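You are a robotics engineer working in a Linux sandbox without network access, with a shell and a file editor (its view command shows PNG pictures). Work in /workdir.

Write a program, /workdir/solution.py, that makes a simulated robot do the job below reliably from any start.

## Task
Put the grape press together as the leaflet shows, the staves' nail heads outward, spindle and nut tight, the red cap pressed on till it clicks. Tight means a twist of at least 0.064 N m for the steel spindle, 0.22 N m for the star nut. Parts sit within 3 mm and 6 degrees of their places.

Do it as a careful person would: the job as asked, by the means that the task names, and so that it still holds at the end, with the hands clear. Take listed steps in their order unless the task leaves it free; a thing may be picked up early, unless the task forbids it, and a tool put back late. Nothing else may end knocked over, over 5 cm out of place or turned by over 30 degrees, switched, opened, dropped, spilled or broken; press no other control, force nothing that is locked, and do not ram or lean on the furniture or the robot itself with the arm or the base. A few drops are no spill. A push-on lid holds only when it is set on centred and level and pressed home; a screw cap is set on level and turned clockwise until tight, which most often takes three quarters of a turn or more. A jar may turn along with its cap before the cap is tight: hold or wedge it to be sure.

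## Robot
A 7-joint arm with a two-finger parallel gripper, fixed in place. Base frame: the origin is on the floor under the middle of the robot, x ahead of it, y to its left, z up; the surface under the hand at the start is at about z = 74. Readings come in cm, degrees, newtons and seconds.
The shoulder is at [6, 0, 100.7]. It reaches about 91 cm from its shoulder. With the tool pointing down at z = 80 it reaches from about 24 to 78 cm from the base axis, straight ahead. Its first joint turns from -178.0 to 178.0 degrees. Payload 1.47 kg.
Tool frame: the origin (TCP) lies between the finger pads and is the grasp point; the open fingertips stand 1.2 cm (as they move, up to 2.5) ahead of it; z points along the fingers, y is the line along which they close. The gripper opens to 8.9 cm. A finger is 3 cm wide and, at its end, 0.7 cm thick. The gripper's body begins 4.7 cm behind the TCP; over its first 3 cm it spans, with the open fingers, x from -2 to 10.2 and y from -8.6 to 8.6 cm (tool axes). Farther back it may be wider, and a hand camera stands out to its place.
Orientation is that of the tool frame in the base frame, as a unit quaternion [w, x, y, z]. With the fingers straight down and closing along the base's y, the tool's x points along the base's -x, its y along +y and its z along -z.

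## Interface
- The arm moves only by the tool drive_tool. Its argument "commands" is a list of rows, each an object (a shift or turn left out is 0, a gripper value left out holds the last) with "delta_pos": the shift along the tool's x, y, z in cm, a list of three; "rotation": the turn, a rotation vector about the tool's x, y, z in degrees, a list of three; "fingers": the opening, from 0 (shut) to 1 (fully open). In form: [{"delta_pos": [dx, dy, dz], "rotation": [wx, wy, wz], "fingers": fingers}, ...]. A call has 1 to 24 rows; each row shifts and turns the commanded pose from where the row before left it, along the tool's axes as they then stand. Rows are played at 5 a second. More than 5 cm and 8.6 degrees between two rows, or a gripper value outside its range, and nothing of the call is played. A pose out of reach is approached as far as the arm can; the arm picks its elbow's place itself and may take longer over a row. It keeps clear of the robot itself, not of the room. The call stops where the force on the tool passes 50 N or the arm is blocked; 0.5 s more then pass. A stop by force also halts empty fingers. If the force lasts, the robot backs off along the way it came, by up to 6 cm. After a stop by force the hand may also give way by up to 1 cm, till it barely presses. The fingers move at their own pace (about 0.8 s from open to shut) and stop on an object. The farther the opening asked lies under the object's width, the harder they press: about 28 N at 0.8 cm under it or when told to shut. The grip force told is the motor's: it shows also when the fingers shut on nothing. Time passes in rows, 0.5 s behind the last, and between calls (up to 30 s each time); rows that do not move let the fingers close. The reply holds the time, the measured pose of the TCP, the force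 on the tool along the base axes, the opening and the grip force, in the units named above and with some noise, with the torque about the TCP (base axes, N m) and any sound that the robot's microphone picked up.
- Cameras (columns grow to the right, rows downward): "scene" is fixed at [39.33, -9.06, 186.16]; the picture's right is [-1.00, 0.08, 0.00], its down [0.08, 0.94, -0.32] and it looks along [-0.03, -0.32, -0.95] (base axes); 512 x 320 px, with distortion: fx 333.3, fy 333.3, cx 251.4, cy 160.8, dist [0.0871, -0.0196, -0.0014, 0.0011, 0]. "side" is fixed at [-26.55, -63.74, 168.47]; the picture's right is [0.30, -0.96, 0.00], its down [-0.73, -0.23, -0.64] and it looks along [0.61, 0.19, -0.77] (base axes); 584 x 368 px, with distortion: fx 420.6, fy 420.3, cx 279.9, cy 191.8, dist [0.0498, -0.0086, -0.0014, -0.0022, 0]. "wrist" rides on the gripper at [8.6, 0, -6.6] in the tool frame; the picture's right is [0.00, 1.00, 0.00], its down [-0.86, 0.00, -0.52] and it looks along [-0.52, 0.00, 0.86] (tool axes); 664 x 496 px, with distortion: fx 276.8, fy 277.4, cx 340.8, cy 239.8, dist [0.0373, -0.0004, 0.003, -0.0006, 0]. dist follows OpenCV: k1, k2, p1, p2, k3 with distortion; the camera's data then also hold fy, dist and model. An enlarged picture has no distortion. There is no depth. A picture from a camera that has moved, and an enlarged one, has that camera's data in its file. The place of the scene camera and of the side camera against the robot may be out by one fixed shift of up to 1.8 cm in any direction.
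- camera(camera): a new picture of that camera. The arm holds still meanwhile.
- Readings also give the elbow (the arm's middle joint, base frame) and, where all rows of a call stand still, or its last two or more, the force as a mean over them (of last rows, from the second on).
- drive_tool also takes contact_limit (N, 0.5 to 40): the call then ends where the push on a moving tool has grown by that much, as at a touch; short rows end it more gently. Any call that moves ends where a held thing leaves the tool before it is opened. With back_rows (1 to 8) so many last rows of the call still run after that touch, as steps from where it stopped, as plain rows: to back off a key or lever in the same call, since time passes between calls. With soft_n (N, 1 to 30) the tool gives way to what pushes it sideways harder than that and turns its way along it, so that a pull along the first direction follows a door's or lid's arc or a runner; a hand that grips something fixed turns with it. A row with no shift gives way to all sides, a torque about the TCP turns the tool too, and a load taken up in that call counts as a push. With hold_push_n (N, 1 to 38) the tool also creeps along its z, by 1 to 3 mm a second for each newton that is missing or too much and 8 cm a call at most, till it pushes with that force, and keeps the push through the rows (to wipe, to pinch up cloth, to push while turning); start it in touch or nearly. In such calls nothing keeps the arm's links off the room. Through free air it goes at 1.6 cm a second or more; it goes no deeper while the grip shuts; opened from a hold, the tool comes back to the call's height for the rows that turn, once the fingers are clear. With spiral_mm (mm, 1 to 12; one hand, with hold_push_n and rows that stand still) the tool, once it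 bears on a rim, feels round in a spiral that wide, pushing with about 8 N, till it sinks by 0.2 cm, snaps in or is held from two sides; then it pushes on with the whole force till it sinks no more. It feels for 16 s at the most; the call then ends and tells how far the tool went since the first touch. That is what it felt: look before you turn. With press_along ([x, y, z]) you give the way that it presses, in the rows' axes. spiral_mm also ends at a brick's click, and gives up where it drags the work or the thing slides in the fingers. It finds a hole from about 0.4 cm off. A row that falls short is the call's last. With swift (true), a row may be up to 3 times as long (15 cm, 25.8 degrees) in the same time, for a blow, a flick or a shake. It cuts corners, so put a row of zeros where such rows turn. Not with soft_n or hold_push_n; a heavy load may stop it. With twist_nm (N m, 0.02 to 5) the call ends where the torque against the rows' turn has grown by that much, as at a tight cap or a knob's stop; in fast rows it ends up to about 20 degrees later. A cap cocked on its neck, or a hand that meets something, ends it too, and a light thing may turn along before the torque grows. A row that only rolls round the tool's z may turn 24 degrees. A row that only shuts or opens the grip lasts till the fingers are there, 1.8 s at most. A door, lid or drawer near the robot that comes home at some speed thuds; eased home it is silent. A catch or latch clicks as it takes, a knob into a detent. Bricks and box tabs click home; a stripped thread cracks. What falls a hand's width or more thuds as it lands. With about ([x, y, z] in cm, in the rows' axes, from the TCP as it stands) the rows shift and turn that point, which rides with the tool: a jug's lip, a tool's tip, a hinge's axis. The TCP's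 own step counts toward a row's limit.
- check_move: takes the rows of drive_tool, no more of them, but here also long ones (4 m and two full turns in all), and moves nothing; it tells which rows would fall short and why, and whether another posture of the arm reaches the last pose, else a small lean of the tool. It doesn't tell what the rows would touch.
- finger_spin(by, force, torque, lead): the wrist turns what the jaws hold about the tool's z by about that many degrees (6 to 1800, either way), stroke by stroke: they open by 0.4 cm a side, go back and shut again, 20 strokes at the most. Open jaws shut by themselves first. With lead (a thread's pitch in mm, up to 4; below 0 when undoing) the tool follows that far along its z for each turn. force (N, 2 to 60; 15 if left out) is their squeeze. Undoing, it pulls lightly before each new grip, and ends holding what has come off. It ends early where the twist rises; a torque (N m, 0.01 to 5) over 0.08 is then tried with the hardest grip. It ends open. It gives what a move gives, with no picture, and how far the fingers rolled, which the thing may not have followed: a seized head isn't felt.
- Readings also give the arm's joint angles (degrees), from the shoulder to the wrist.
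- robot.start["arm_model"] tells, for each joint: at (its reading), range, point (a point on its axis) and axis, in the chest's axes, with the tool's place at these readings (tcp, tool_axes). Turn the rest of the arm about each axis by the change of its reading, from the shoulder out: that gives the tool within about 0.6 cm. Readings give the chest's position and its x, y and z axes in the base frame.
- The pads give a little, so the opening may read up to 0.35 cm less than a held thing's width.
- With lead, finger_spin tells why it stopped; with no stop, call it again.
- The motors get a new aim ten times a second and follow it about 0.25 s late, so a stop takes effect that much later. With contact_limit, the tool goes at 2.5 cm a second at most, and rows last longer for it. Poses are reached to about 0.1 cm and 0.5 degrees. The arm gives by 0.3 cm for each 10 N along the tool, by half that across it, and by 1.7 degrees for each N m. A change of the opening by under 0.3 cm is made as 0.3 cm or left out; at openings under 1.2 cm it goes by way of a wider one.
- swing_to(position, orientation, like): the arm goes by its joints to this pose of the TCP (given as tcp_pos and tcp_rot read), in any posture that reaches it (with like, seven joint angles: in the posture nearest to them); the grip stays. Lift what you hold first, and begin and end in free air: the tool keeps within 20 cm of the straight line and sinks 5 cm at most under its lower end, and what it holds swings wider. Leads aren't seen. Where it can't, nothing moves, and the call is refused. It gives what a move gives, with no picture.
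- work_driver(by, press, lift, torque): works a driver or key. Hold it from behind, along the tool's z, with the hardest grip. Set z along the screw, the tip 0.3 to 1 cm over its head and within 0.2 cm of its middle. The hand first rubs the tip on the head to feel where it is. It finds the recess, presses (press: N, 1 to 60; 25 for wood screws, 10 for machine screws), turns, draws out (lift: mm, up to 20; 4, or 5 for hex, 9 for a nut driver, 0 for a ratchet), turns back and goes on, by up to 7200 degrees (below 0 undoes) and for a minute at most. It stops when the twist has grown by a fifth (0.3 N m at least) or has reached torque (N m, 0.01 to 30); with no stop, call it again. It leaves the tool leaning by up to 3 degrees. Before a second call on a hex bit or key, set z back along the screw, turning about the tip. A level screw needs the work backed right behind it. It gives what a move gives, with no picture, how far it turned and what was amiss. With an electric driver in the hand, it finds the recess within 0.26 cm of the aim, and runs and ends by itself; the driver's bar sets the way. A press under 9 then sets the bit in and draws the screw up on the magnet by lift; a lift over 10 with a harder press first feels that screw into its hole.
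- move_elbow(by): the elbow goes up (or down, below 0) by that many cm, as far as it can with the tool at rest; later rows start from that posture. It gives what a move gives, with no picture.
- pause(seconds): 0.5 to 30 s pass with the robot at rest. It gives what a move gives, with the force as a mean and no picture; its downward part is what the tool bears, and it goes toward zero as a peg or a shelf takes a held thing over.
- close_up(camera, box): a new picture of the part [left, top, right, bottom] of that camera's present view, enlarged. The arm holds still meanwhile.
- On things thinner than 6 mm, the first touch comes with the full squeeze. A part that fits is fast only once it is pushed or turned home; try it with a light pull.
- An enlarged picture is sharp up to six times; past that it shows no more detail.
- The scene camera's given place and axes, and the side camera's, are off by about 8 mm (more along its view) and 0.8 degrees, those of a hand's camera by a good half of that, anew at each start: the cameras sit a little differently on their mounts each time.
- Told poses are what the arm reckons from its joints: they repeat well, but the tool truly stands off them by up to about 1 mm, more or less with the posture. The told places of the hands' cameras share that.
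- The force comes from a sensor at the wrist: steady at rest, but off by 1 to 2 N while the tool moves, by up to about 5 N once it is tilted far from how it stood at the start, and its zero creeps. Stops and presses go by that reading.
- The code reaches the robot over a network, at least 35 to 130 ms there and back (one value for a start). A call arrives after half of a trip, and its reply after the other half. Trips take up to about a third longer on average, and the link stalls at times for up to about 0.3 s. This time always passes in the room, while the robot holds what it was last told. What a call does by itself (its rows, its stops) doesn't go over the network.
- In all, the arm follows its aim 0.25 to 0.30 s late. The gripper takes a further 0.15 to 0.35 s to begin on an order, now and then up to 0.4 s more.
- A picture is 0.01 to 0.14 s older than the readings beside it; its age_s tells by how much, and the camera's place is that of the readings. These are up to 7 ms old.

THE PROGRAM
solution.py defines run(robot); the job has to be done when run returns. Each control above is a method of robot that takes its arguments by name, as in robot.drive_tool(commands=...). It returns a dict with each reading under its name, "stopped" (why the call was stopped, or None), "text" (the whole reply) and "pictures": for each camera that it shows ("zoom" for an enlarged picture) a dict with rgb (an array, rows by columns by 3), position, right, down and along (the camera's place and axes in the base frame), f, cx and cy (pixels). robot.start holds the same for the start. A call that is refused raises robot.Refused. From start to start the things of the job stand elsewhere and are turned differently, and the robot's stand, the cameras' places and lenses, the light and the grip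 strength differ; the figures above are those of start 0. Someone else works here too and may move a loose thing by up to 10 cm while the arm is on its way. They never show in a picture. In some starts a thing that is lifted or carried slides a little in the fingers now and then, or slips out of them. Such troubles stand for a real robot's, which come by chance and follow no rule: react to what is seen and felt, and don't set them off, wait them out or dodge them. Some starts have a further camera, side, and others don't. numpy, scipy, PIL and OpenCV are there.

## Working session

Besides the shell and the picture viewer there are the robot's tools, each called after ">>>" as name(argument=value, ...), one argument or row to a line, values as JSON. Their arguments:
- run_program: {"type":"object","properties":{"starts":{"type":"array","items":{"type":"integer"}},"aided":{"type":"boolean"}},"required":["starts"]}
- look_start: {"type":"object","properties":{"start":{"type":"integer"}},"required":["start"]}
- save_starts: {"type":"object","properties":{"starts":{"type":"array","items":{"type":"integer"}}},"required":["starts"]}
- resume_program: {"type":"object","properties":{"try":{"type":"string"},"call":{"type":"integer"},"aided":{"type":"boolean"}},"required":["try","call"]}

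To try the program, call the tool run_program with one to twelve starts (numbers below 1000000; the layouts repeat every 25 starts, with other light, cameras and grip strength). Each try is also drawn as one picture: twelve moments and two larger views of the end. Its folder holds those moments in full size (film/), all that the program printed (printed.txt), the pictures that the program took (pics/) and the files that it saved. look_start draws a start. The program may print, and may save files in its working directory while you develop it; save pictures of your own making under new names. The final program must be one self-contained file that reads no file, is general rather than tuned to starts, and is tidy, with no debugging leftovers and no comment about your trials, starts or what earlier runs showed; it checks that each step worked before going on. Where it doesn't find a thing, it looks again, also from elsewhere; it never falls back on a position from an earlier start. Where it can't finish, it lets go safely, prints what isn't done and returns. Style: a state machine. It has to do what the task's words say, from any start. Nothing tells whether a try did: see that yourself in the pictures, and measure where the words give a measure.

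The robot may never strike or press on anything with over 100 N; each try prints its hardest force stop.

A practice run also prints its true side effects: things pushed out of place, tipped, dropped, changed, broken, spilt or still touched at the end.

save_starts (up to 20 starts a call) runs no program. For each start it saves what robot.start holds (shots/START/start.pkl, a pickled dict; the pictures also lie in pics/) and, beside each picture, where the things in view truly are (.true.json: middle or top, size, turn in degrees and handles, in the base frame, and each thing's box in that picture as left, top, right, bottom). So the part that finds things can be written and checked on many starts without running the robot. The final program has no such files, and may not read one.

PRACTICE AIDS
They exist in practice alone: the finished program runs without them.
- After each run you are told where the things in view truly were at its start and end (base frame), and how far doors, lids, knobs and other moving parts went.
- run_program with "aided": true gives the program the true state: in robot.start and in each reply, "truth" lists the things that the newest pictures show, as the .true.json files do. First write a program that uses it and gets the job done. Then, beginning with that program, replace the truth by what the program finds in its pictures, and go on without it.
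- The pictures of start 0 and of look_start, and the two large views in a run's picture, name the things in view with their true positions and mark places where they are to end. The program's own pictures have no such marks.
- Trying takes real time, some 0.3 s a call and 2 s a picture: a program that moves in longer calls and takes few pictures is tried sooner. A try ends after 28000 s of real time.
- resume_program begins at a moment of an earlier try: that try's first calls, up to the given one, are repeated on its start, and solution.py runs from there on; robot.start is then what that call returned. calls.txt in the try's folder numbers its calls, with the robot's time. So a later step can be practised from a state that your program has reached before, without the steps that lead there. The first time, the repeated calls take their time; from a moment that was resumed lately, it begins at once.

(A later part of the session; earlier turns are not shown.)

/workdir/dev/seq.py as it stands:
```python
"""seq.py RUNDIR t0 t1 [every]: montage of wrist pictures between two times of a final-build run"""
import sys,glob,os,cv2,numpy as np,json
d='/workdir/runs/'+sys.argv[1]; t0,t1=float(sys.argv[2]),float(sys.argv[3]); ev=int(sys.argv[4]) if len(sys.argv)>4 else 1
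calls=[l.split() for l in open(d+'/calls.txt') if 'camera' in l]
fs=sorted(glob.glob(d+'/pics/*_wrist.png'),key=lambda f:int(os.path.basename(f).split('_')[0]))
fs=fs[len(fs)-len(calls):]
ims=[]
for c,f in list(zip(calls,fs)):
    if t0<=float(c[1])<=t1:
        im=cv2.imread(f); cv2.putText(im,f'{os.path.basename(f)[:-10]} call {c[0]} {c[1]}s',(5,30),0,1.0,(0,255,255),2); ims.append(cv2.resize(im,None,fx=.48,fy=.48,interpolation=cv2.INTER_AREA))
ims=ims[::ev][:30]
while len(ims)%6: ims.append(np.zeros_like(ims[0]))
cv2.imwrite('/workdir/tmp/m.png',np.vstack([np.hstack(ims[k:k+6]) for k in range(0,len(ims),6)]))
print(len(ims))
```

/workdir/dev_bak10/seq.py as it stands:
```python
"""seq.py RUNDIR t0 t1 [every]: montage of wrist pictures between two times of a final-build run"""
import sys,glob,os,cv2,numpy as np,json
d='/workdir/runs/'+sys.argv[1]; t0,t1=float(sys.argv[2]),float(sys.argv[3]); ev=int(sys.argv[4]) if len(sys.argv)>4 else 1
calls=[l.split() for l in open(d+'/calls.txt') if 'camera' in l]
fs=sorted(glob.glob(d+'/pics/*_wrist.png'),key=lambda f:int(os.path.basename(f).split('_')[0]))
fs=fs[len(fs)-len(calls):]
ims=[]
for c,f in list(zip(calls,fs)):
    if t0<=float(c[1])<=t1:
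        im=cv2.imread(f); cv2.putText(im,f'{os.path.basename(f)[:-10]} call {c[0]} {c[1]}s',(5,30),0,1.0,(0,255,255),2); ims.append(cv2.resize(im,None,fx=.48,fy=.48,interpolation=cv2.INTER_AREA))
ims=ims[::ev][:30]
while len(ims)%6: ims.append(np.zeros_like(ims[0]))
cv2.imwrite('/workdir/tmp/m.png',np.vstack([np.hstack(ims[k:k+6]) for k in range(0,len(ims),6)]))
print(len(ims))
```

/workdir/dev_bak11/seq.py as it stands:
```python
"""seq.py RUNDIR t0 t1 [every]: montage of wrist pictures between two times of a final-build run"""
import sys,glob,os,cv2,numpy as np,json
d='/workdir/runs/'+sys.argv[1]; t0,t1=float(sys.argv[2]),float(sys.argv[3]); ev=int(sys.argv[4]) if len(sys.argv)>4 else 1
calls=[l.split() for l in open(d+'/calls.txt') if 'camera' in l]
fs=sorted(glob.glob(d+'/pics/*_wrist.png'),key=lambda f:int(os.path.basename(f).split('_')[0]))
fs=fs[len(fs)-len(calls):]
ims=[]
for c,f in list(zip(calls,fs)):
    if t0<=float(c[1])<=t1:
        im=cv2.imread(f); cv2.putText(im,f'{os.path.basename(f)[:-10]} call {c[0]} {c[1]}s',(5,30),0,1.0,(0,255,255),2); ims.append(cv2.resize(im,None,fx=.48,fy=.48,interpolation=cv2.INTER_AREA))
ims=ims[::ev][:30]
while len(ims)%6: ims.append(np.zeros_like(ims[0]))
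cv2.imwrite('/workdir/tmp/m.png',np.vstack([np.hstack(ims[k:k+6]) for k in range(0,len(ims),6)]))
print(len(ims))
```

```bash
cd /workdir/dev && cat p7_eyes.py; cat z_dev.py; cat build.sh
```

```text
# ---------------------------------------------------------------- keeping the world in step with the pictures

ROUND_FAR = ((0, 55), (-28, 55), (28, 55))
ROUND_NEAR = ((22, 40), (-22, 40))
ROUND_WIDE = ((-55, 50), (55, 50))
# guesses of how a load has moved between the pads: slide, swing, and the spread and the reaches of the fit from there
SLIPS = [*product(np.arange(0, 1.3, 0.25), (0, -3, 3, -6, 6), [(0.15, 0.03, 0.2, 0.7, 2, 0.7)], [FINE]),
         *product(np.arange(0, 2.5, 0.45), (0, -10, 10, -22, 22, -35, 35), [(0.4, 0.03, 0.3, 1, 6, 1)],
                  [WIDE + FINE[-1:]])]


class Eyes:
    """Moves the wrist camera about, and finds and follows things in its pictures."""

    def __init__(self, arm, world):
        self.arm, self.world, self.tone = arm, world, None

    def travel(self, goal):
        """Goes to a tool pose over everything that is in the way."""
        arm = self.arm
        for again in (False, True):
            stopped = arm.line(*self.world.route(arm.aim, goal, arm.width, arm.load))
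            if stopped:
                raise Trouble(f"the arm did not get through ({stopped})")
            arm.raise_elbow()
            if again or not arm.twisted():
                break
            arm.untwist()

    def look(self):
        return classify(self.arm.picture(), self.tone)

    def overview(self, bearing, stops):
        """Pictures of the table from high up, at bearings and distances round the shoulder."""
        views = []
        for aside, distance in stops:
            self.travel(self.arm.chain.from_polar(bearing + aside, distance, TABLE + 38, 31))
            views.append(self.arm.picture())
        if self.tone is None:
            self.tone = table_tone(views)
        return [classify(view, self.tone) for view in views]

    def inspect(self, point, rolls=(-75, 75), away=13.0):
        """Pictures of a place from several sides."""
        views = []
        for roll in sorted(rolls, key=lambda r: abs(r - self.arm.joints[6])):
            self.travel(self.world.vantage(point, roll, self.arm.width, away))
            views.append(self.look())
        return views

    def covers(self, kind, T, *skip):
        load = self.arm.load
        return self.world.covers(kind, T, *skip) + ([(load[0].mesh, self.arm.tool @ load[1])] if load else [])

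    def shape(self, thing):
        """The kind to search for: the rack is known by the staves that stand in it."""
        if thing is self.world.rack:
            return rack_kind(SLOTS if thing.local is None else [stave.local for stave in self.world.riders(thing)])
        return thing.kind

    def seeds(self, thing, search, near=None):
        """Places on the table where the pictures show a thing's colour and no known thing accounts for it."""
        kind = search.kind
        return [p for p in search.seeds(TABLE + min(apply(kind.rests[0], kind.centre)[2], 4))
                if self.world.on_table(p) > 0.5 and (near is None or np.linalg.norm((p - near)[:2]) < 14)
                and all(np.linalg.norm((p - q)[:2]) > 3 for q in thing.barren)]

    def searcher(self, thing, views):
        others = self.world.known(thing, *self.world.riders(thing))
        return Search(self.shape(thing), views, [(other.kind, other.pose) for other in others])

    def search(self, thing, views, ways=1, near=None):
        """The pose that the pictures bear out best, among the first ways in which the thing can lie, or None."""
        world, search = self.world, self.searcher(thing, views)
        kind, best = search.kind, (0.75, None)
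        found = [f for p in self.seeds(thing, search, near)[:10] for f in search.around(
            (p[0], p[1], world.level(p) if thing in world.parts else TABLE), kind.rests[:ways], 0.7 * kind.radius + 1)]
        for score, T in sorted(found, key=lambda f: -f[0])[:2 + len(kind.rests[:ways])]:
            shown = [view for view, _ in search.best_views(apply(T, kind.centre))]
            covers = self.covers(kind, T, thing, *world.riders(thing))
            T, share = fit_pose(kind.mesh, T, shown, (1, 1, 0.05, 0.1, 0.1, 5), WIDE, covers)
            if score > 0.2 and score + share > best[0]:
                best = score + share, search.spun(T)
        return best[1]

    def make_out(self, thing, search, places):
        """The pose of a part that may lie at any slant near one of the places; None if no pose is borne out."""
        kind, world, random = thing.kind, self.world, np.random.default_rng(0)
        fellows = [other.middle for other in world.known(thing) if other.kind is kind]

        def rate(T, bonus=0.0, sigma=(0.6, 0.6, 0.5, 10, 10, 10)):
            views = [view for view, _ in search.best_views(apply(T, kind.centre))]
            covers = self.covers(kind, T, thing)
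            T, share = fit_pose(kind.mesh, T, views, sigma, (0.9, 0.7) + WIDE + FINE[-1:], covers)
            middle = apply(T, kind.centre)
            barred = world.on_table(middle) < 0.5 or any(np.linalg.norm(middle - p) < 1 for p in fellows)
            sunk = max(world.sunk(apply(T, kind.mesh.V)) - 0.2, 0)
            colour = search.match([T], 0)[0][0]
            marks = nail_score(kind, T, views, covers) + thread_score(kind, T, views, covers)
            return share + 0.4 * colour + 0.15 * marks + bonus - barred - 0.4 * sunk, T

        rated = [] if thing.local is None else [rate(thing.pose, 0.12 if thing.base else 0.0)]
        for p in places:
            for floor in {world.level(p + (x, y, 0)) for x, y in product((-3, 0, 3), repeat=2)}:
                rated += [rate(T) for _, T in search.around((p[0], p[1], floor), kind.rests, 3.0)[:6]]
            rated += [rate(T) for T in search.anyhow(p, 4.5, world.points(thing), 24)]
        middle = shift(*kind.bounds.reshape(3, 2).mean(1))
        for size in (1.0, 1.0, 0.6, 0.4):
            for T in leaders(kind, rated, 3):
                jolts = [nudge(size * random.normal(0, (0.5, 0.5, 0.5, 14, 14, 14))) for _ in range(5)]
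                rated += [rate(T @ middle @ J @ inv(middle)) for J in jolts + [turn(x=180), turn(y=180), turn(z=180)]]
        for T in leaders(kind, rated, 3) + [T for _, T in rated[:1]]:
            resting = search.spun(kind.settled(T, world.level(apply(T, kind.centre))))
            rated += [rate(shift(*aside) @ resting, 0.06, (0.6, 0.6, 0.03, 0.2, 0.2, 10))
                      for aside in [(0, 0), *circle(0.35, 4)]]
        merit, T = max(rated, key=lambda f: f[0], default=(0, None))
        return T if merit > 0.85 else None

    def refit(self, thing, views, sigma, reaches, T=None, frame=None):
        """A thing's pose after fitting it to the pictures, and whether they really show it there."""
        T, kind = thing.pose if T is None else T, thing.kind
        covers = self.covers(kind, T, thing)
        T, share = fit_pose(kind.mesh, T, views, sigma, reaches, covers, frame)
        colour = max(colour_share(kind, T, view, covers) for view in views)
        return T, share if colour > 0.25 or share > 0.7 else 0.0

    def follow(self, base, views, sigma=(0.5, 0.5, 0.03, 0.05, 0.05, 2)):
        """Refits the pan, the rack or the stand with what stands firmly in it. False if it is not there."""
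        riders = [thing for thing in self.world.riders(base) if base is not self.world.pan or thing.kind is SPINDLE]
        mesh = base.kind.mesh.joined([(thing.kind.mesh, thing.local) for thing in riders])
        covers = self.covers(base.kind, base.pose, base, *riders)
        for reaches in (FINE, WIDE + FINE[-1:]):
            T, share = fit_pose(mesh, base.pose, views, sigma, reaches, covers, base.pose)
            if share > (0.62 if reaches is FINE else 0.45):
                base.put(flat(*T[:2, 3], TABLE, yaw_of(T)))
                return True
        return False

    def refresh(self, views, place, *skip):
        """Notes where loose parts near a place have gone, if the pictures show them elsewhere."""
        for thing in self.world.known(*skip):
            if thing in self.world.parts and thing.base is None and np.linalg.norm((thing.middle - place)[:2]) < 22:
                if self.refit(thing, views, (0.3, 0.3, 0.03, 0.2, 0.2, 3), WIDE)[1] < 0.45:
                    T = self.search(thing, views, None, thing.middle)
                    if T is not None:
                        thing.put(T)
                        thing.doubtful = True

    def held(self, view, in_doubt):
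        """Where the load is in the hand, allowing for a slide or a swing between the pads; None if it is not seen."""
        kind, start = self.arm.load[0], view.tool @ self.arm.load[1]
        pads = view.tool @ shift(z=tip(self.arm.width) - 0.6)
        down = -pads[2, :3] * (1, 0, 1)

        def fit(slide, swing, sigma, reaches):
            frame = pads @ turn(y=swing)
            guess = frame @ shift(*slide * down) @ inv(pads) @ start
            T, share = fit_pose(kind.mesh, guess, [view], sigma, reaches, frame=frame)
            return T, 0.6 * share + 0.4 * cross_share(kind.mesh, T, view)

        T, best = fit(0, 0, (0.25, 0.03, 0.1, 0.7, 3, 0.7), FINE)
        trusted = 0.67 if kind is not SPINDLE else 0.55 if in_doubt else 0.35  # bright steel mirrors what is round it
        for U, share in [fit(*slip) for slip in SLIPS if best < trusted]:
            x, y, z = apply(inv(pads) @ U, kind.dots).T
            gripped = np.abs(y[(np.abs(x) < 1.4) & (z < 0.1)]).max(initial=0) > self.arm.width / 2 - 0.1
            change = inv(pads) @ U @ inv(start) @ pads
            merit = share - 0.05 - 0.05 * np.linalg.norm(change[:3, 3]) - 0.03 * np.sqrt(abs(rotvec(change)[1]))
            if gripped and merit > best:
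                T, best = U, merit
        return inv(view.tool) @ T if best > 0.22 else None


# ================================================================ development wrapper
import pickle as _pk, time as _tm, traceback as _tb
np.set_printoptions(precision=2, suppress=True, linewidth=220)
STOP_AT = __STOP__
SCRIPT = __SCRIPT__
_LOG = []
def _log(*a):
    with open("log.txt", "a") as f: print(*a, file=f)
def _snap(job):
    w = job.world; names = {id(w.pan): 0, id(w.rack): 2, id(w.stand): 3}
    return dict(things=[(t.local, None if t.base is None else names[id(t.base)]) for t in (w.pan, w.leaflet, w.rack, w.stand, *w.parts)],
                outline=w.outline, mount=job.arm.mount, tone=job.eyes.tone, load=job.arm.load and (job.arm.load[0].name, job.arm.load[1]),
                thing=None if job.thing is None else ([w.pan, w.leaflet, w.rack, w.stand, *w.parts].index(job.thing)), done=[w.parts.index(t) for t in job.done])
def _mesh_name(m):
    for k in (PAN, RACK, STAND, SPINDLE, GRID, STAVE, HOOP, BOARD, PLATE, NUT, CAP, CUP, SPOUT):
        if m is k.mesh: return k.name
        if m.solids[0] is k.mesh.solids[0]: return k.name + "+"
    return "rack*"
def run(robot):
    global fit_pose, colour_share
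    snap = None
    if SCRIPT == "resume":
        snap = _pk.loads(__import__("base64").b64decode(SNAP)); real = robot
        class Proxy:
            start = {**snap["start"], **real.start, "pictures": {**real.start["pictures"], **snap["start"]["pictures"]}}
            def __getattr__(s, k): return getattr(real, k)
        robot = Proxy(); globals()["SCRIPT"] = None
    t0 = _tm.time(); job = Job(robot); arm = job.arm; cur = ["", 0]
    fit0, col0 = fit_pose, colour_share
    def fit(mesh, T, views, sigma, reaches, covers=(), frame=None):
        U, s = fit0(mesh, T, views, sigma, reaches, covers, frame)
        if cur[0] not in ("survey", "calibrate", "gauge", "identify"):
            c = mesh.centre(); F = pose(R=frame[:3, :3]) if frame is not None else np.eye(4)
            _log("      fit", _mesh_name(mesh), "r%.2f" % reaches[0], "s%.2f" % s, (apply(U, c) - apply(T, c)) @ F[:3, :3], rotvec(inv(F) @ U @ inv(T) @ F).round(1))
        return U, s
    def col(*a):
        s = col0(*a)
        if s < 0.6: _log("      colour %.2f" % s)
        return s
    fit_pose, colour_share = fit, col
    read0, pic0 = arm.read, arm.picture
    def read(reply):
        if reply.get("stopped") or reply.get("heard"):
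            _log("      stop", str(reply.get("stopped"))[:110], reply.get("heard", ""), np.array(reply["tcp_pos"]), "F", reply["ft_force"], "M", reply["moment"], "w", reply["gripper_width"])
        elif cur[0] == "screw_nut" and abs(reply["moment"][2]) > 0.06: _log("      M", reply["moment"][2], reply["joint angles"][6], reply["gripper_width"])
        if "short" in reply.get("text", ""): _log("      text", reply["text"][:300].replace("\n", " "))
        return read0(reply)
    def picture():
        v = pic0(); cur[1] += 1
        _log("      pic", cur[1], "err", (arm.tool - arm.aim)[:3, 3], "q", arm.joints.round().astype(int))
        with open("meta.pkl", "ab") as f:
            _pk.dump(dict(_snap(job), n=cur[1], state=cur[0], tool=v.tool, width=arm.width, lens=(v.f, v.c, v.dist), png=cv2.imencode(".png", v.rgb)[1]), f)
        return v
    arm.read, arm.picture = read, picture
    _pk.dump({k: v for k, v in robot.start.items() if k != "pictures"} | {"pictures": {"scene": {k: v for k, v in robot.start["pictures"]["scene"].items() if k != "rgb"}}}, open("start.pkl", "wb"))
    rng = np.random.default_rng(int(abs(robot.start["tcp_pos"][0] * 100) + robot.start["pictures"]["wrist"]["rgb"].sum()) % 100000)
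    out0, lead0 = job.eyes.make_out, leaders; rated = []
    def lead(kind, R, count):
        if isinstance(R, list): rated[:] = [R]
        return lead0(kind, R, count)
    def make_out(thing, search, places):
        c = cur[0]; cur[0] = "identify"; rated.clear(); T = out0(thing, search, places); cur[0] = c
        if rated: _log("      out", thing.kind.name, *["%.2f %s %s" % ([m for m, X in rated[0] if X is U][0], apply(U, thing.kind.centre).round(1), -U[2, :3]) for U in lead0(thing.kind, rated[0], 2)])
        return T
    globals()["leaders"], job.eyes.make_out = lead, make_out
    pending = {}
    drag0 = choose_drag
    def drag(world, thing):
        f = drag0(world, thing)
        if f: _log("      DRAG", arm.chain.polar(f[0]).round(), f[1], "to", thing.middle + f[1])
        return f
    globals()["choose_drag"] = drag
    def inject():
        leave = job.seated_tool()
        R = [arm.aim] + job.world.route(arm.aim, shift(z=max(job.world.lift(leave, arm.width, job.world.points(), arm.load), job.seat.mouth + 2)) @ leave, arm.width, arm.load)
        L = rng.uniform(4, 14); P = []
        for a, b in zip(R, R[1:]):
            d = np.linalg.norm((b - a)[:3, 3])
            if d >= L: P.append(shift(*(b - a)[:3, 3] * L / d) @ a); break
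            P.append(b); L -= d
        arm.line(*P); arm.line(arm.aim @ turn(*rng.normal(0, 3, 3)))
        _log("      INJECT", arm.load[0].name, (arm.aim - job.plan.take)[:3, 3].round(1))
        arm.load = None; arm.fingers(job.plan.width + 1.5)
        raise Dropped("injected")
    state = job.survey
    if snap:
        w = job.world; ths = [w.pan, w.leaflet, w.rack, w.stand, *w.parts]
        for t, (l, b) in zip(ths, snap["things"]): t.local, t.base = l, None if b is None else ths[b]
        w.outline, arm.mount, job.eyes.tone, job.done = snap["outline"], snap["mount"], snap["tone"], [w.parts[i] for i in snap["done"]]
        job.steps = leaflet_steps(w); state = job.restart = job.choose; ths[snap["thing"]].doubtful = True
    while state:
        if SCRIPT and job.steps and not pending:
            job.steps = [job.steps[abs(k) - 1] for k in SCRIPT]; pending = {id(s): 5 * (k < 0) for s, k in zip(job.steps, SCRIPT)}
        if SCRIPT and state == job.let_go and job.steps and not arm.load and len(job.done) < len(job.steps):
            _log("   GAVE UP", job.steps.pop(len(job.done)).kind.name); job.setbacks = job.moves = 0; state = job.choose
            job.thing.failures = 99
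        if state == job.carry and job.steps and pending.get(id(job.steps[len(job.done)])) and job.thing.kind is job.steps[len(job.done)].kind:
            hard = tilt_of(job.plan.source) > (150 if job.thing.kind in (CAP, NUT) else 60)
            pending[id(job.steps[len(job.done)])] -= 1
            if hard: pending[id(job.steps[len(job.done)])] = 0
            else: state = inject; job.setbacks = job.moves = 0
        cur[0] = state.__name__
        extra = ""
        if cur[0] == "approach":
            extra = f"{job.thing.kind.name} w{job.plan.width:.1f}{'~' * job.plan.loose} o{job.plan.opening:.1f} take {arm.chain.polar(job.plan.take).round()} leave {arm.chain.polar(job.plan.leave).round()} -> {job.seat.base.kind.name if job.seat.base else 'table%d' % tilt_of(job.plan.target)}"
        if cur[0] in ("release", "feel", "start_thread") and arm.load:
            extra = f"{(arm.tool - job.seated_tool())[:3, 3]} F {arm.force}"
        if cur[0] == "drag": extra = f"{job.thing.middle} z {job.thing.pose[:3, 2]}"
        if cur[0] == "identify": extra = f"excess {arm.excess:.2f}"; print(extra)
        if cur[0] == "lower": extra = f"{job.aside}" if job.aside.any() else ""
        if cur[0] == "carry": extra = f"w {arm.width} F {arm.force}"
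        _log(f"{arm.reply['t']:.0f}/{_tm.time() - t0:.0f} [{len(job.done)}] {cur[0]}", extra)
        if cur[0] == STOP_AT or STOP_AT == len(job.done): break
        try:
            state = state()
        except (Trouble, robot.Refused) as trouble:
            _log("   TROUBLE", trouble); state = job.troubled(state, trouble)
        except Exception:
            _log(_tb.format_exc()); print(_tb.format_exc()[-600:]); break
    _pk.dump(_snap(job), open("end.pkl", "wb"))
    print("done", len(job.done), "t", arm.reply["t"], "real", round(_tm.time() - t0))
#!/bin/bash
cd /workdir/dev
if [ "$1" = final ]; then cat p[0-9]_*.py > ../solution.py; else cat p[0-9]_*.py > ../solution.py; sed "s/__STOP__/${1:-None}/; s/__SCRIPT__/${2:-None}/" z_dev.py >> ../solution.py; fi
python -m py_compile ../solution.py && wc -l ../solution.py
```

```bash
cd /workdir && grep -n camera runs/050_start341/calls.txt | sed -n 40,85p | awk '{printf "%s@%s ", $1, $2}'; echo; python dev/seq.py 050_start341 600 850; head -5 runs/050_start341/calls.txt
```

```text
293:293@544.0 299:299@553.8 303:303@561.0 310:310@570.8 316:316@582.4 321:321@592.6 328:328@603.1 336:336@615.2 340:340@619.9 347:347@629.3 354:354@640.8 358:358@648.1 365:365@658.0 374:374@676.2 380:380@688.5 386:386@700.8 392:392@713.0 398:398@725.1 404:404@737.2 410:410@749.3 417:417@765.0 425:425@779.8 432:432@792.1 440:440@802.9 443:443@806.7 446:446@812.9 450:450@837.9 457:457@848.6 463:463@859.3 469:469@870.3 475:475@881.1 481:481@891.9 487:487@902.9 495:495@916.0 501:501@926.8 508:508@939.9 516:516@952.6 519:519@956.5 522:522@962.4 526:526@986.2 533:533@995.3 539:539@1007.2 545:545@1019.1 551:551@1031.2 557:557@1042.0 563:563@1052.9 
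24
1 1.2 s drive_tool
2 3.2 s drive_tool
3 7.0 s drive_tool
4 8.6 s drive_tool
5 8.7 s camera
```

View /workdir/tmp/m.png

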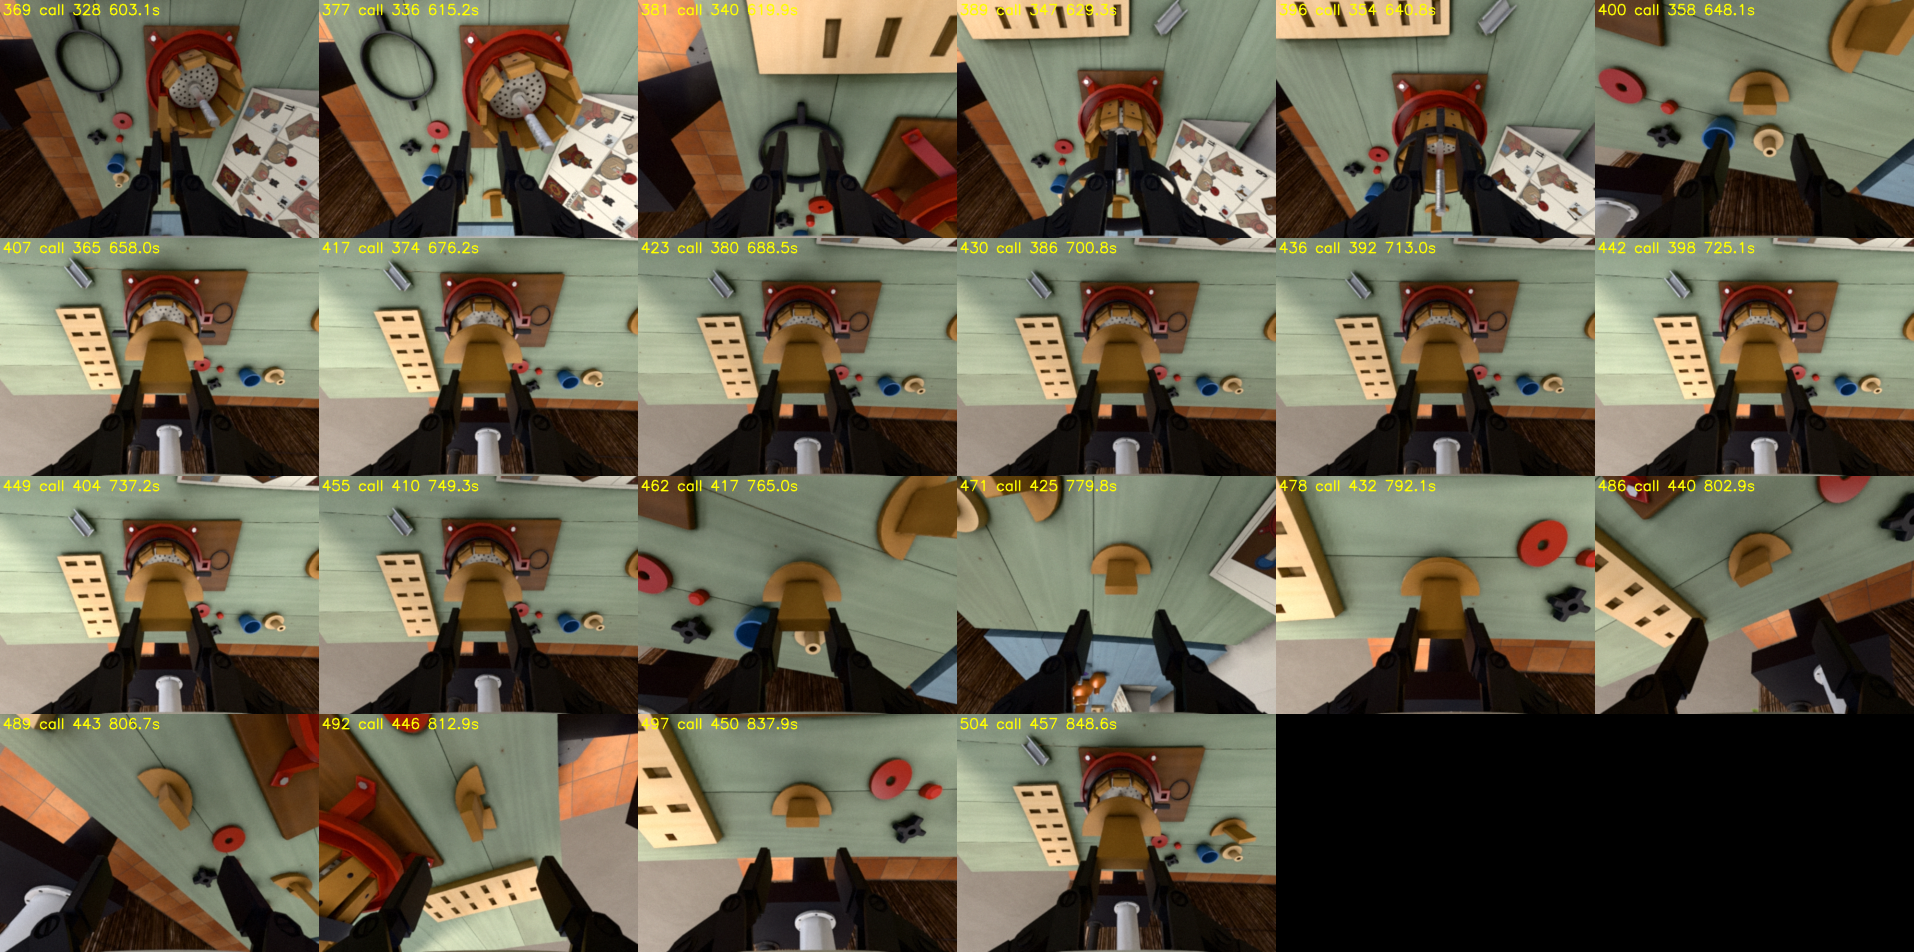

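```bash
cd /workdir && python - <<'E'
import cv2,numpy as np,glob
d='runs/050_start341/pics/'
ims=[]
for n in (377,389,396,407,417,423):
    f=glob.glob(d+f'{n}_wrist.png')[0]
    im=cv2.imread(f)
    if n in(377,): c=im[40:320,280:560]
    elif n in (389,396): c=im[120:400,200:480]
    else: c=im[40:260,230:450]
    c=cv2.resize(c,(640,640),interpolation=cv2.INTER_CUBIC)
    c=(255*(c/255.)**0.7).astype(np.uint8)
    cv2.putText(c,str(n),(5,30),0,1,(0,255,255),2); ims.append(c)
cv2.imwrite('tmp/m.png',np.vstack([np.hstack(ims[:3]),np.hstack(ims[3:])]))
E
sed -n 345,385p runs/050_start341/calls.txt
```

```text
345 628.5 s drive_tool
346 629.2 s drive_tool
347 629.3 s camera
348 630.2 s drive_tool
349 635.7 s drive_tool
350 636.5 s drive_tool
351 638.3 s drive_tool
352 639.9 s drive_tool
353 640.7 s drive_tool
354 640.8 s camera
355 642.5 s drive_tool
356 646.5 s drive_tool
357 648.0 s drive_tool
358 648.1 s camera
359 649.3 s drive_tool
360 650.9 s drive_tool
361 652.1 s drive_tool
362 653.5 s drive_tool
363 657.2 s drive_tool
364 658.0 s drive_tool
365 658.0 s camera
366 659.0 s drive_tool
367 664.4 s drive_tool
368 666.7 s drive_tool
369 667.5 s drive_tool
370 668.6 s drive_tool
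371 674.0 s drive_tool
372 675.3 s drive_tool
373 676.1 s drive_tool
374 676.2 s camera
375 678.6 s drive_tool
376 683.1 s drive_tool
377 686.4 s drive_tool
378 687.6 s drive_tool
379 688.4 s drive_tool
380 688.5 s camera
381 690.9 s drive_tool
382 695.4 s drive_tool
383 698.6 s drive_tool
384 699.9 s drive_tool
385 700.7 s drive_tool
```

View /workdir/tmp/m.png

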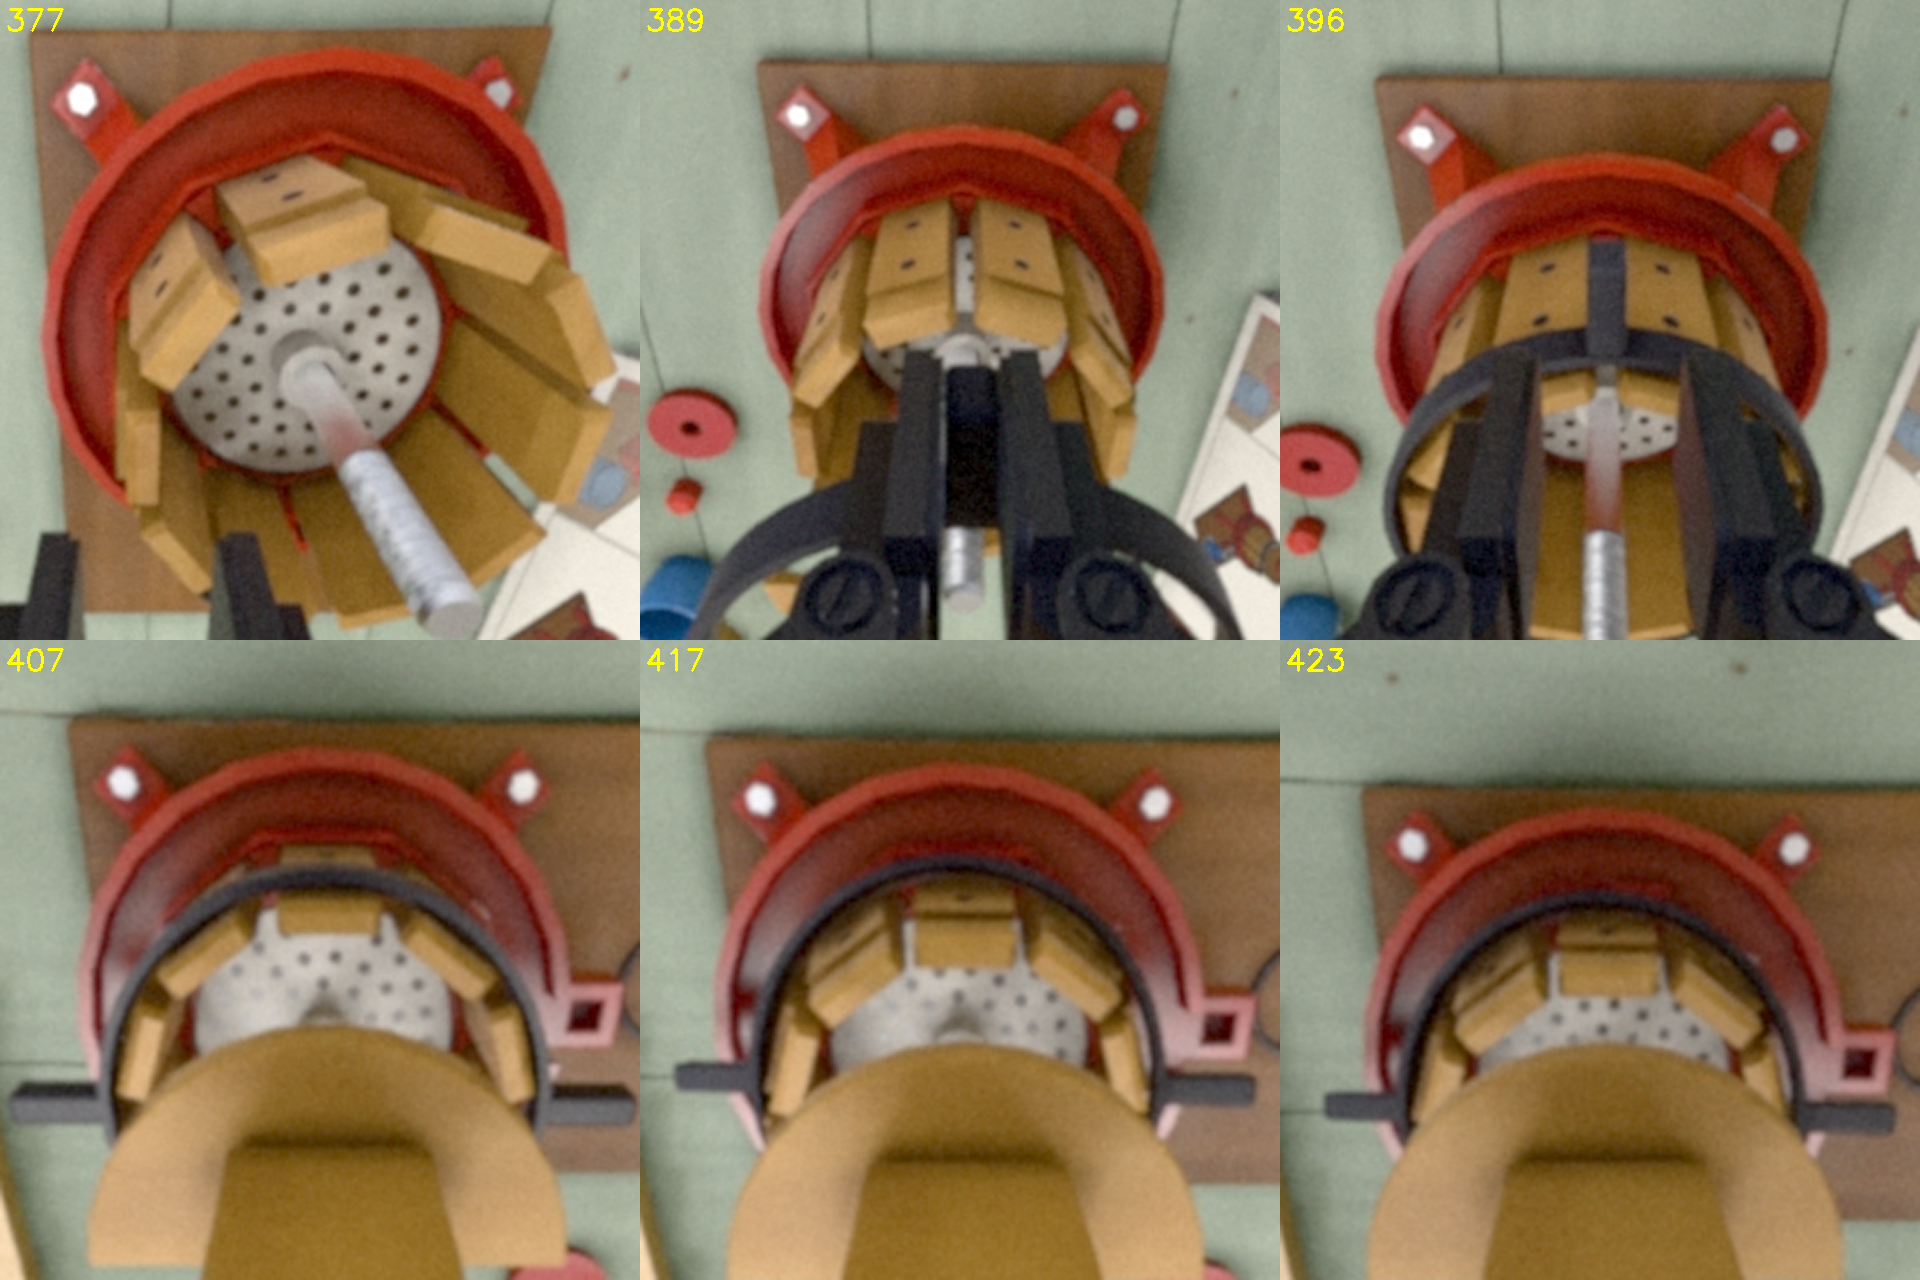

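```bash
cd /workdir && python dev/seq.py 050_start345 690 1000; ls runs/050_start345/film; cat dev/p5_arm.py
```

```text
24
00_0s.png
01_57s.png
02_131s.png
03_224s.png
04_346s.png
05_532s.png
06_744s.png
07_982s.png
08_1210s.png
09_1503s.png
10_1848s.png
11_2192s.png
# ---------------------------------------------------------------- the arm

FULL_OPENING = 8.9
STRAIGHT_WRIST = 23  # from this outward lean on, a sideways lean would swing the wrist round


class Trouble(Exception):
    """A step did not go as planned."""


class Dropped(Trouble):
    """The thing in the hand has left it."""


def wrist_angle(span):
    """The angle, in radians, between the forearm and the line to the shoulder, when that line is so long."""
    return np.arccos(np.clip((span ** 2 + 35.1 ** 2 - 29.8 ** 2) / (2 * span * 35.1), -1, 1))


class Chain:
    """The arm's joints: where they put the tool, and which angles reach a pose."""

    def __init__(self, start):
        model = start["arm_model"]
        chest = pose(start["chest position"], np.array(start["chest axes"]).T)
        self.zero, self.range = np.array(model["at"]), np.array(model["range"])
        self.points = apply(chest, model["point"])
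        self.axes = unit(np.array(model["axis"]) @ chest[:3, :3].T)
        self.tool = chest @ pose(model["tcp"], Rotation.from_matrix(np.array(model["tool_axes"]).T).as_matrix())
        self.shoulder = self.points[0]

    def forward(self, Q):
        """Tool poses, joint places and joint axes for rows of joint angles."""
        T, step = np.tile(np.eye(4), (2, len(Q), 1, 1))
        places, axes = [], []
        for point, axis, angle in zip(self.points, self.axes, np.radians(Q - self.zero).T):
            places.append(T[:, :3, :3] @ point + T[:, :3, 3])
            axes.append(T[:, :3, :3] @ axis)
            step[:, :3, :3] = Rotation.from_rotvec(angle[:, None] * axis).as_matrix()
            step[:, :3, 3] = point - step[:, :3, :3] @ point
            T = T @ step
        return T @ self.tool, np.stack(places, 1), np.stack(axes, 1)

    def polar(self, T):
        """Bearing, distance, height, outward lean, sideways lean and roll of tool poses."""
        d = T[..., :2, 3] - self.shoulder[:2]
        c, s = np.moveaxis(unit(d), -1, 0)[..., None]
        out, side, up = c * T[..., 0, :3] + s * T[..., 1, :3], c * T[..., 1, :3] - s * T[..., 0, :3], T[..., 2, :3]
        lean = unit(np.stack([out[..., 2], side[..., 2]], -1)) * np.degrees(np.arccos(np.clip(-up[..., 2:], -1, 1)))
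        roll = np.degrees(np.arctan2(side[..., 0] + out[..., 1], side[..., 1] - out[..., 0]))
        return np.stack([np.degrees(np.arctan2(d[..., 1], d[..., 0])), np.linalg.norm(d, axis=-1), T[..., 2, 3],
                         lean[..., 0], lean[..., 1], wrap(roll + 180)], -1)

    def from_polar(self, bearing, distance, height, outward=0.0, sideways=0.0, roll=0.0):
        return (flat(*self.shoulder[:2], height, bearing) @ shift(distance)
                @ turn(sideways, -outward) @ DOWN @ turn(z=roll - 180))

    def distance(self, T):
        return np.linalg.norm(T[..., :2, 3] - self.shoulder[:2], axis=-1)

    def wrist(self, T):
        """Where the forearm ends, from the shoulder, when the arm stretches least."""
        z = T[..., :3, 2]
        W = T[..., :3, 3] - 24.67 * z - self.shoulder
        return W - 7.6 * unit(W - (W * z).sum(-1, keepdims=True) * z)

    def spare(self, T):
        """How much reach is left at tool poses."""
        span = np.linalg.norm(self.wrist(T), axis=-1)
        return np.minimum(64.5 - span, span - 20)

    def bend(self, T):
        """About how far the wrist is bent down from straight at tool poses, with the elbow up."""
        W = self.wrist(T)
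        span = np.linalg.norm(W, axis=-1)
        slope = np.degrees(np.arccos(-W[..., 2] / span) - wrist_angle(span))
        return slope - 11 - self.polar(T)[..., 3]

    def forearm(self, T):
        """A frame at the forearm's end, its z towards the raised elbow, and the forearm's box in it."""
        z = T[:3, 2]
        neck = T[:3, 3] - 24.67 * z - self.shoulder
        side = unit(np.cross((0, 0, 1), neck))
        offset = under = unit(np.cross(side, z))
        for _ in range(2):
            W = neck + 7.6 * offset
            up = unit(Rotation.from_rotvec(side * wrist_angle(np.linalg.norm(W))).apply(-W))
            across = up - (up @ z) * z
            offset = unit(across * np.sign(across @ under) + 0.1 * under)
        side = unit(np.cross(up, np.cross(side, up)))
        return pose(W + self.shoulder, np.c_[np.cross(side, up), side, up]), np.array([(-6, 6, -7, 7, -5, 30)])

    def solve(self, goals):
        """Joint angles for tool poses, elbow up, and whether each is reached with room to spare."""
        goals = np.array(goals)
        Q = np.array([(p[0], p[1] - 40, 0, 200 - 1.8 * p[1], 0, 60 - p[3], p[5]) for p in map(self.polar, goals)])
        Q[:, 3] = np.maximum(Q[:, 3], 65)
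        for _ in range(40):
            T, places, axes = self.forward(Q)
            turned = Rotation.from_matrix(goals[:, :3, :3] @ T[:, :3, :3].transpose(0, 2, 1)).as_rotvec()
            error = np.c_[(goals[:, :3, 3] - T[:, :3, 3]) / 30, turned][..., None]
            Jt = np.concatenate([np.cross(axes, T[:, None, :3, 3] - places) / 30, axes], 2)
            J = Jt.transpose(0, 2, 1)
            Ji = Jt @ np.linalg.inv(J @ Jt + 2e-4 * np.eye(6))
            ease = -np.radians(Q * (0, 0, 0.3, 0, 0.1, 0, 0))[..., None]
            step = (Ji @ (error - J @ ease) + ease)[..., 0]
            Q += np.degrees(step) * np.minimum(1, 0.35 / np.maximum(np.abs(step).max(1, keepdims=True), 1e-9))
            Q[:, 3] = np.maximum(Q[:, 3], 27)
        within = ((Q > self.range[:, 0] + 8) & (Q < self.range[:, 1] - 8)).all(1)
        return Q, within & (np.linalg.norm(error[..., 0], axis=1) < 0.004)


class Arm:
    """The robot's controls, with the commanded pose (aim), the last readings and the load, as (kind, pose in the hand).

    `excess` is how much higher the readings put the tool than it truly stands.
    """

    def __init__(self, robot):
        self.robot, self.chain, self.mount = robot, Chain(robot.start), MOUNT
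        self.heard, self.load, self.excess = [], None, 0.0
        self.read(robot.start)
        self.aim = self.tool

    def read(self, reply):
        self.reply = reply
        axes = Rotation.from_quat(np.roll(reply["tcp_rot"], -1)).as_matrix()
        self.tool = shift(z=-self.excess) @ pose(reply["tcp_pos"], axes)
        self.force = np.array(reply.get("mean force", reply["ft_force"]), float)
        self.twist, self.width = reply["moment"][2], reply["gripper_width"]
        self.joints = np.array(reply["joint angles"])
        if reply.get("heard"):
            self.heard.append(str(reply["heard"]))
        stopped = reply.get("stopped")
        if self.load and stopped and "left the tool" in stopped:
            self.load, self.aim = None, self.tool
            raise Dropped("it slipped out of the fingers")
        return stopped

    def heard_click(self):
        return any("snap" in sound or "click" in sound for sound in self.heard)

    def follow(self, poses, **options):
        """Plays one row for each pose. Returns why the robot stopped early, or None."""
        for first in range(0, len(poses), 24):
            part = [self.aim] + list(poses[first:first + 24])
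            steps = [inv(a) @ b for a, b in zip(part, part[1:])]
            rows = [{"delta_pos": s[:3, 3].tolist(), "rotation": rotvec(s).tolist()} for s in steps]
            stopped = self.read(self.robot.drive_tool(commands=rows, **options))
            miss = inv(part[-1]) @ self.tool
            free = not stopped and "hold_push_n" not in options and np.linalg.norm(self.force) < 15
            if free and (np.linalg.norm(miss[:3, 3]) > 2.5 or np.linalg.norm(rotvec(miss)) > 12):
                self.aim = self.tool
                raise Trouble("the arm fell short of its aim")
            self.aim = self.tool if stopped or "hold_push_n" in options else part[-1]
            if stopped:
                return stopped
        return None

    def line(self, *goals, step=4.5, angle=8.0, **options):
        """Straight moves through the goals, in rows of at most `step` cm and `angle` degrees."""
        poses = [self.aim]
        for goal in goals:
            start = poses[-1]
            way, spin = goal[:3, 3] - start[:3, 3], rotvec(inv(start) @ goal)
            n = int(np.ceil(max(np.linalg.norm(way) / step, np.linalg.norm(spin) / angle, 1e-6)))
            poses += [shift(*(way * k / n)) @ start @ turn(*(spin * k / n)) for k in range(1, n + 1)]
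        return self.follow(poses[1:], **options)

    def roll(self, by, angle=22.5, sink=0.0, **options):
        n = int(np.ceil(abs(by) / angle))
        return self.follow([self.aim @ flat(0, 0, sink * k / n, by * k / n) for k in range(1, n + 1)], **options)

    def rest(self, rows=2, **options):
        return self.follow([self.aim] * rows, **options)

    def back_off(self):
        """Goes a little straight up, as far as the reach allows."""
        self.line(shift(z=np.clip(2 * self.chain.spare(self.tool), 0, 3)) @ self.tool, step=1.0)

    def fingers(self, width):
        self.read(self.robot.drive_tool(commands=[{"fingers": float(np.clip(width / FULL_OPENING, 0, 1))}]))

    def raise_elbow(self):
        if abs(self.joints[2]) > 25:
            self.read(self.robot.move_elbow(by=20))

    def twisted(self):
        """Whether the elbow or the wrist has swung round into a posture that is not planned for."""
        return abs(self.joints[2]) > 70 or abs(self.joints[4]) > 115

    def untwist(self):
        """Takes up the usual posture again, high over the table, where shoulder and wrist turn freely."""
        high = self.chain.from_polar(self.chain.polar(self.aim)[0], 62, TABLE + 37, 53)
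        rows = int((high[2, 3] - self.aim[2, 3]) / 4)
        if rows > 0:
            self.read(self.robot.drive_tool(commands=[{"delta_pos": (4 * self.aim[2, :3]).tolist()}] * rows))
            self.aim = self.tool
        try:
            self.swing(high, self.joints)
        except self.robot.Refused:
            self.line(high)
        self.swing(high, self.chain.solve([high])[0][0])

    def swing(self, goal, like):
        quaternion = np.roll(Rotation.from_matrix(goal[:3, :3]).as_quat(), 1).tolist()
        self.read(self.robot.swing_to(position=goal[:3, 3].tolist(), orientation=quaternion, like=like.tolist()))
        self.aim = self.tool

    def settle(self):
        """Lets the arm come to rest in free air, and counts further moves from where it really is."""
        self.rest(1)
        self.aim = self.tool

    def picture(self):
        self.settle()
        return View(self.robot.camera(camera="wrist")["pictures"]["wrist"], self.tool[:3, 3], self.mount, self.width)
```

View /workdir/tmp/m.png

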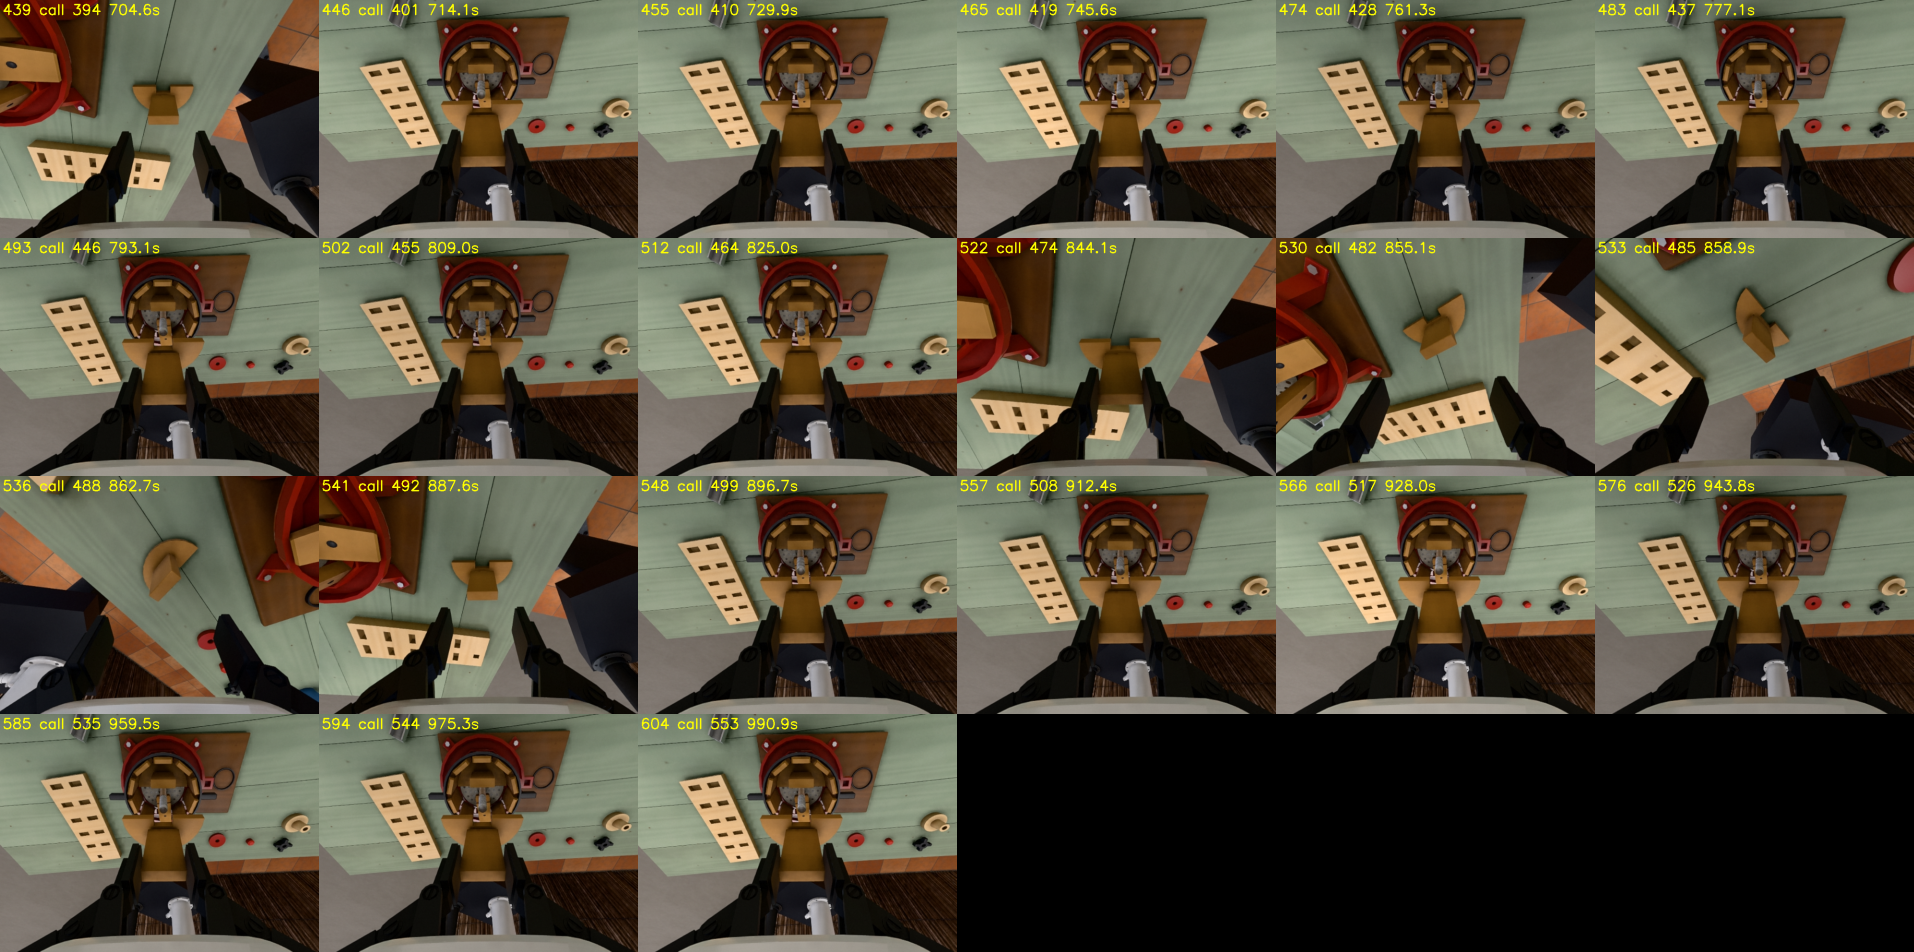

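```bash
cd /workdir && python dev/seq.py 050_start345 520 720; awk '$2>560 && $2<705' runs/050_start345/calls.txt | awk '{printf "%s@%s%s ", $1,$2,($4=="camera"?"C":"")}'
```

```text
24
312@560.4 313@561.8 314@563.0 315@563.8 316@563.8C 317@568.7 318@569.5 319@569.5C 320@570.6 321@572.0 322@572.8 323@572.8C 324@574.0 325@574.8 326@574.9C 327@579.7 328@580.5 329@580.5C 330@582.3 331@586.9 332@587.7 333@587.7C 334@588.8 335@590.3 336@591.7 337@593.1 338@598.2 339@599.0 340@599.0C 341@600.0 342@605.3 343@606.1 344@607.3 345@608.7 346@609.5 347@609.6C 348@611.4 349@614.8 350@615.5 351@615.6C 352@616.5 353@618.1 354@619.3 355@620.7 356@624.2 357@625.0 358@625.0C 359@626.0 360@631.4 361@634.8 362@636.2 363@637.6 364@638.4 365@638.4C 366@642.6 367@646.1 368@646.9 369@647.0C 370@648.7 371@651.4 372@652.6 373@654.0 374@659.9 375@660.7 376@660.7C 377@662.4 378@665.2 379@666.4 380@667.8 381@669.6 382@670.8 383@671.6 384@671.7C 385@674.6 386@675.4 387@675.5C 388@680.8 389@681.6 390@681.6C 391@702.9 392@703.8 393@704.5 394@704.6C 
```

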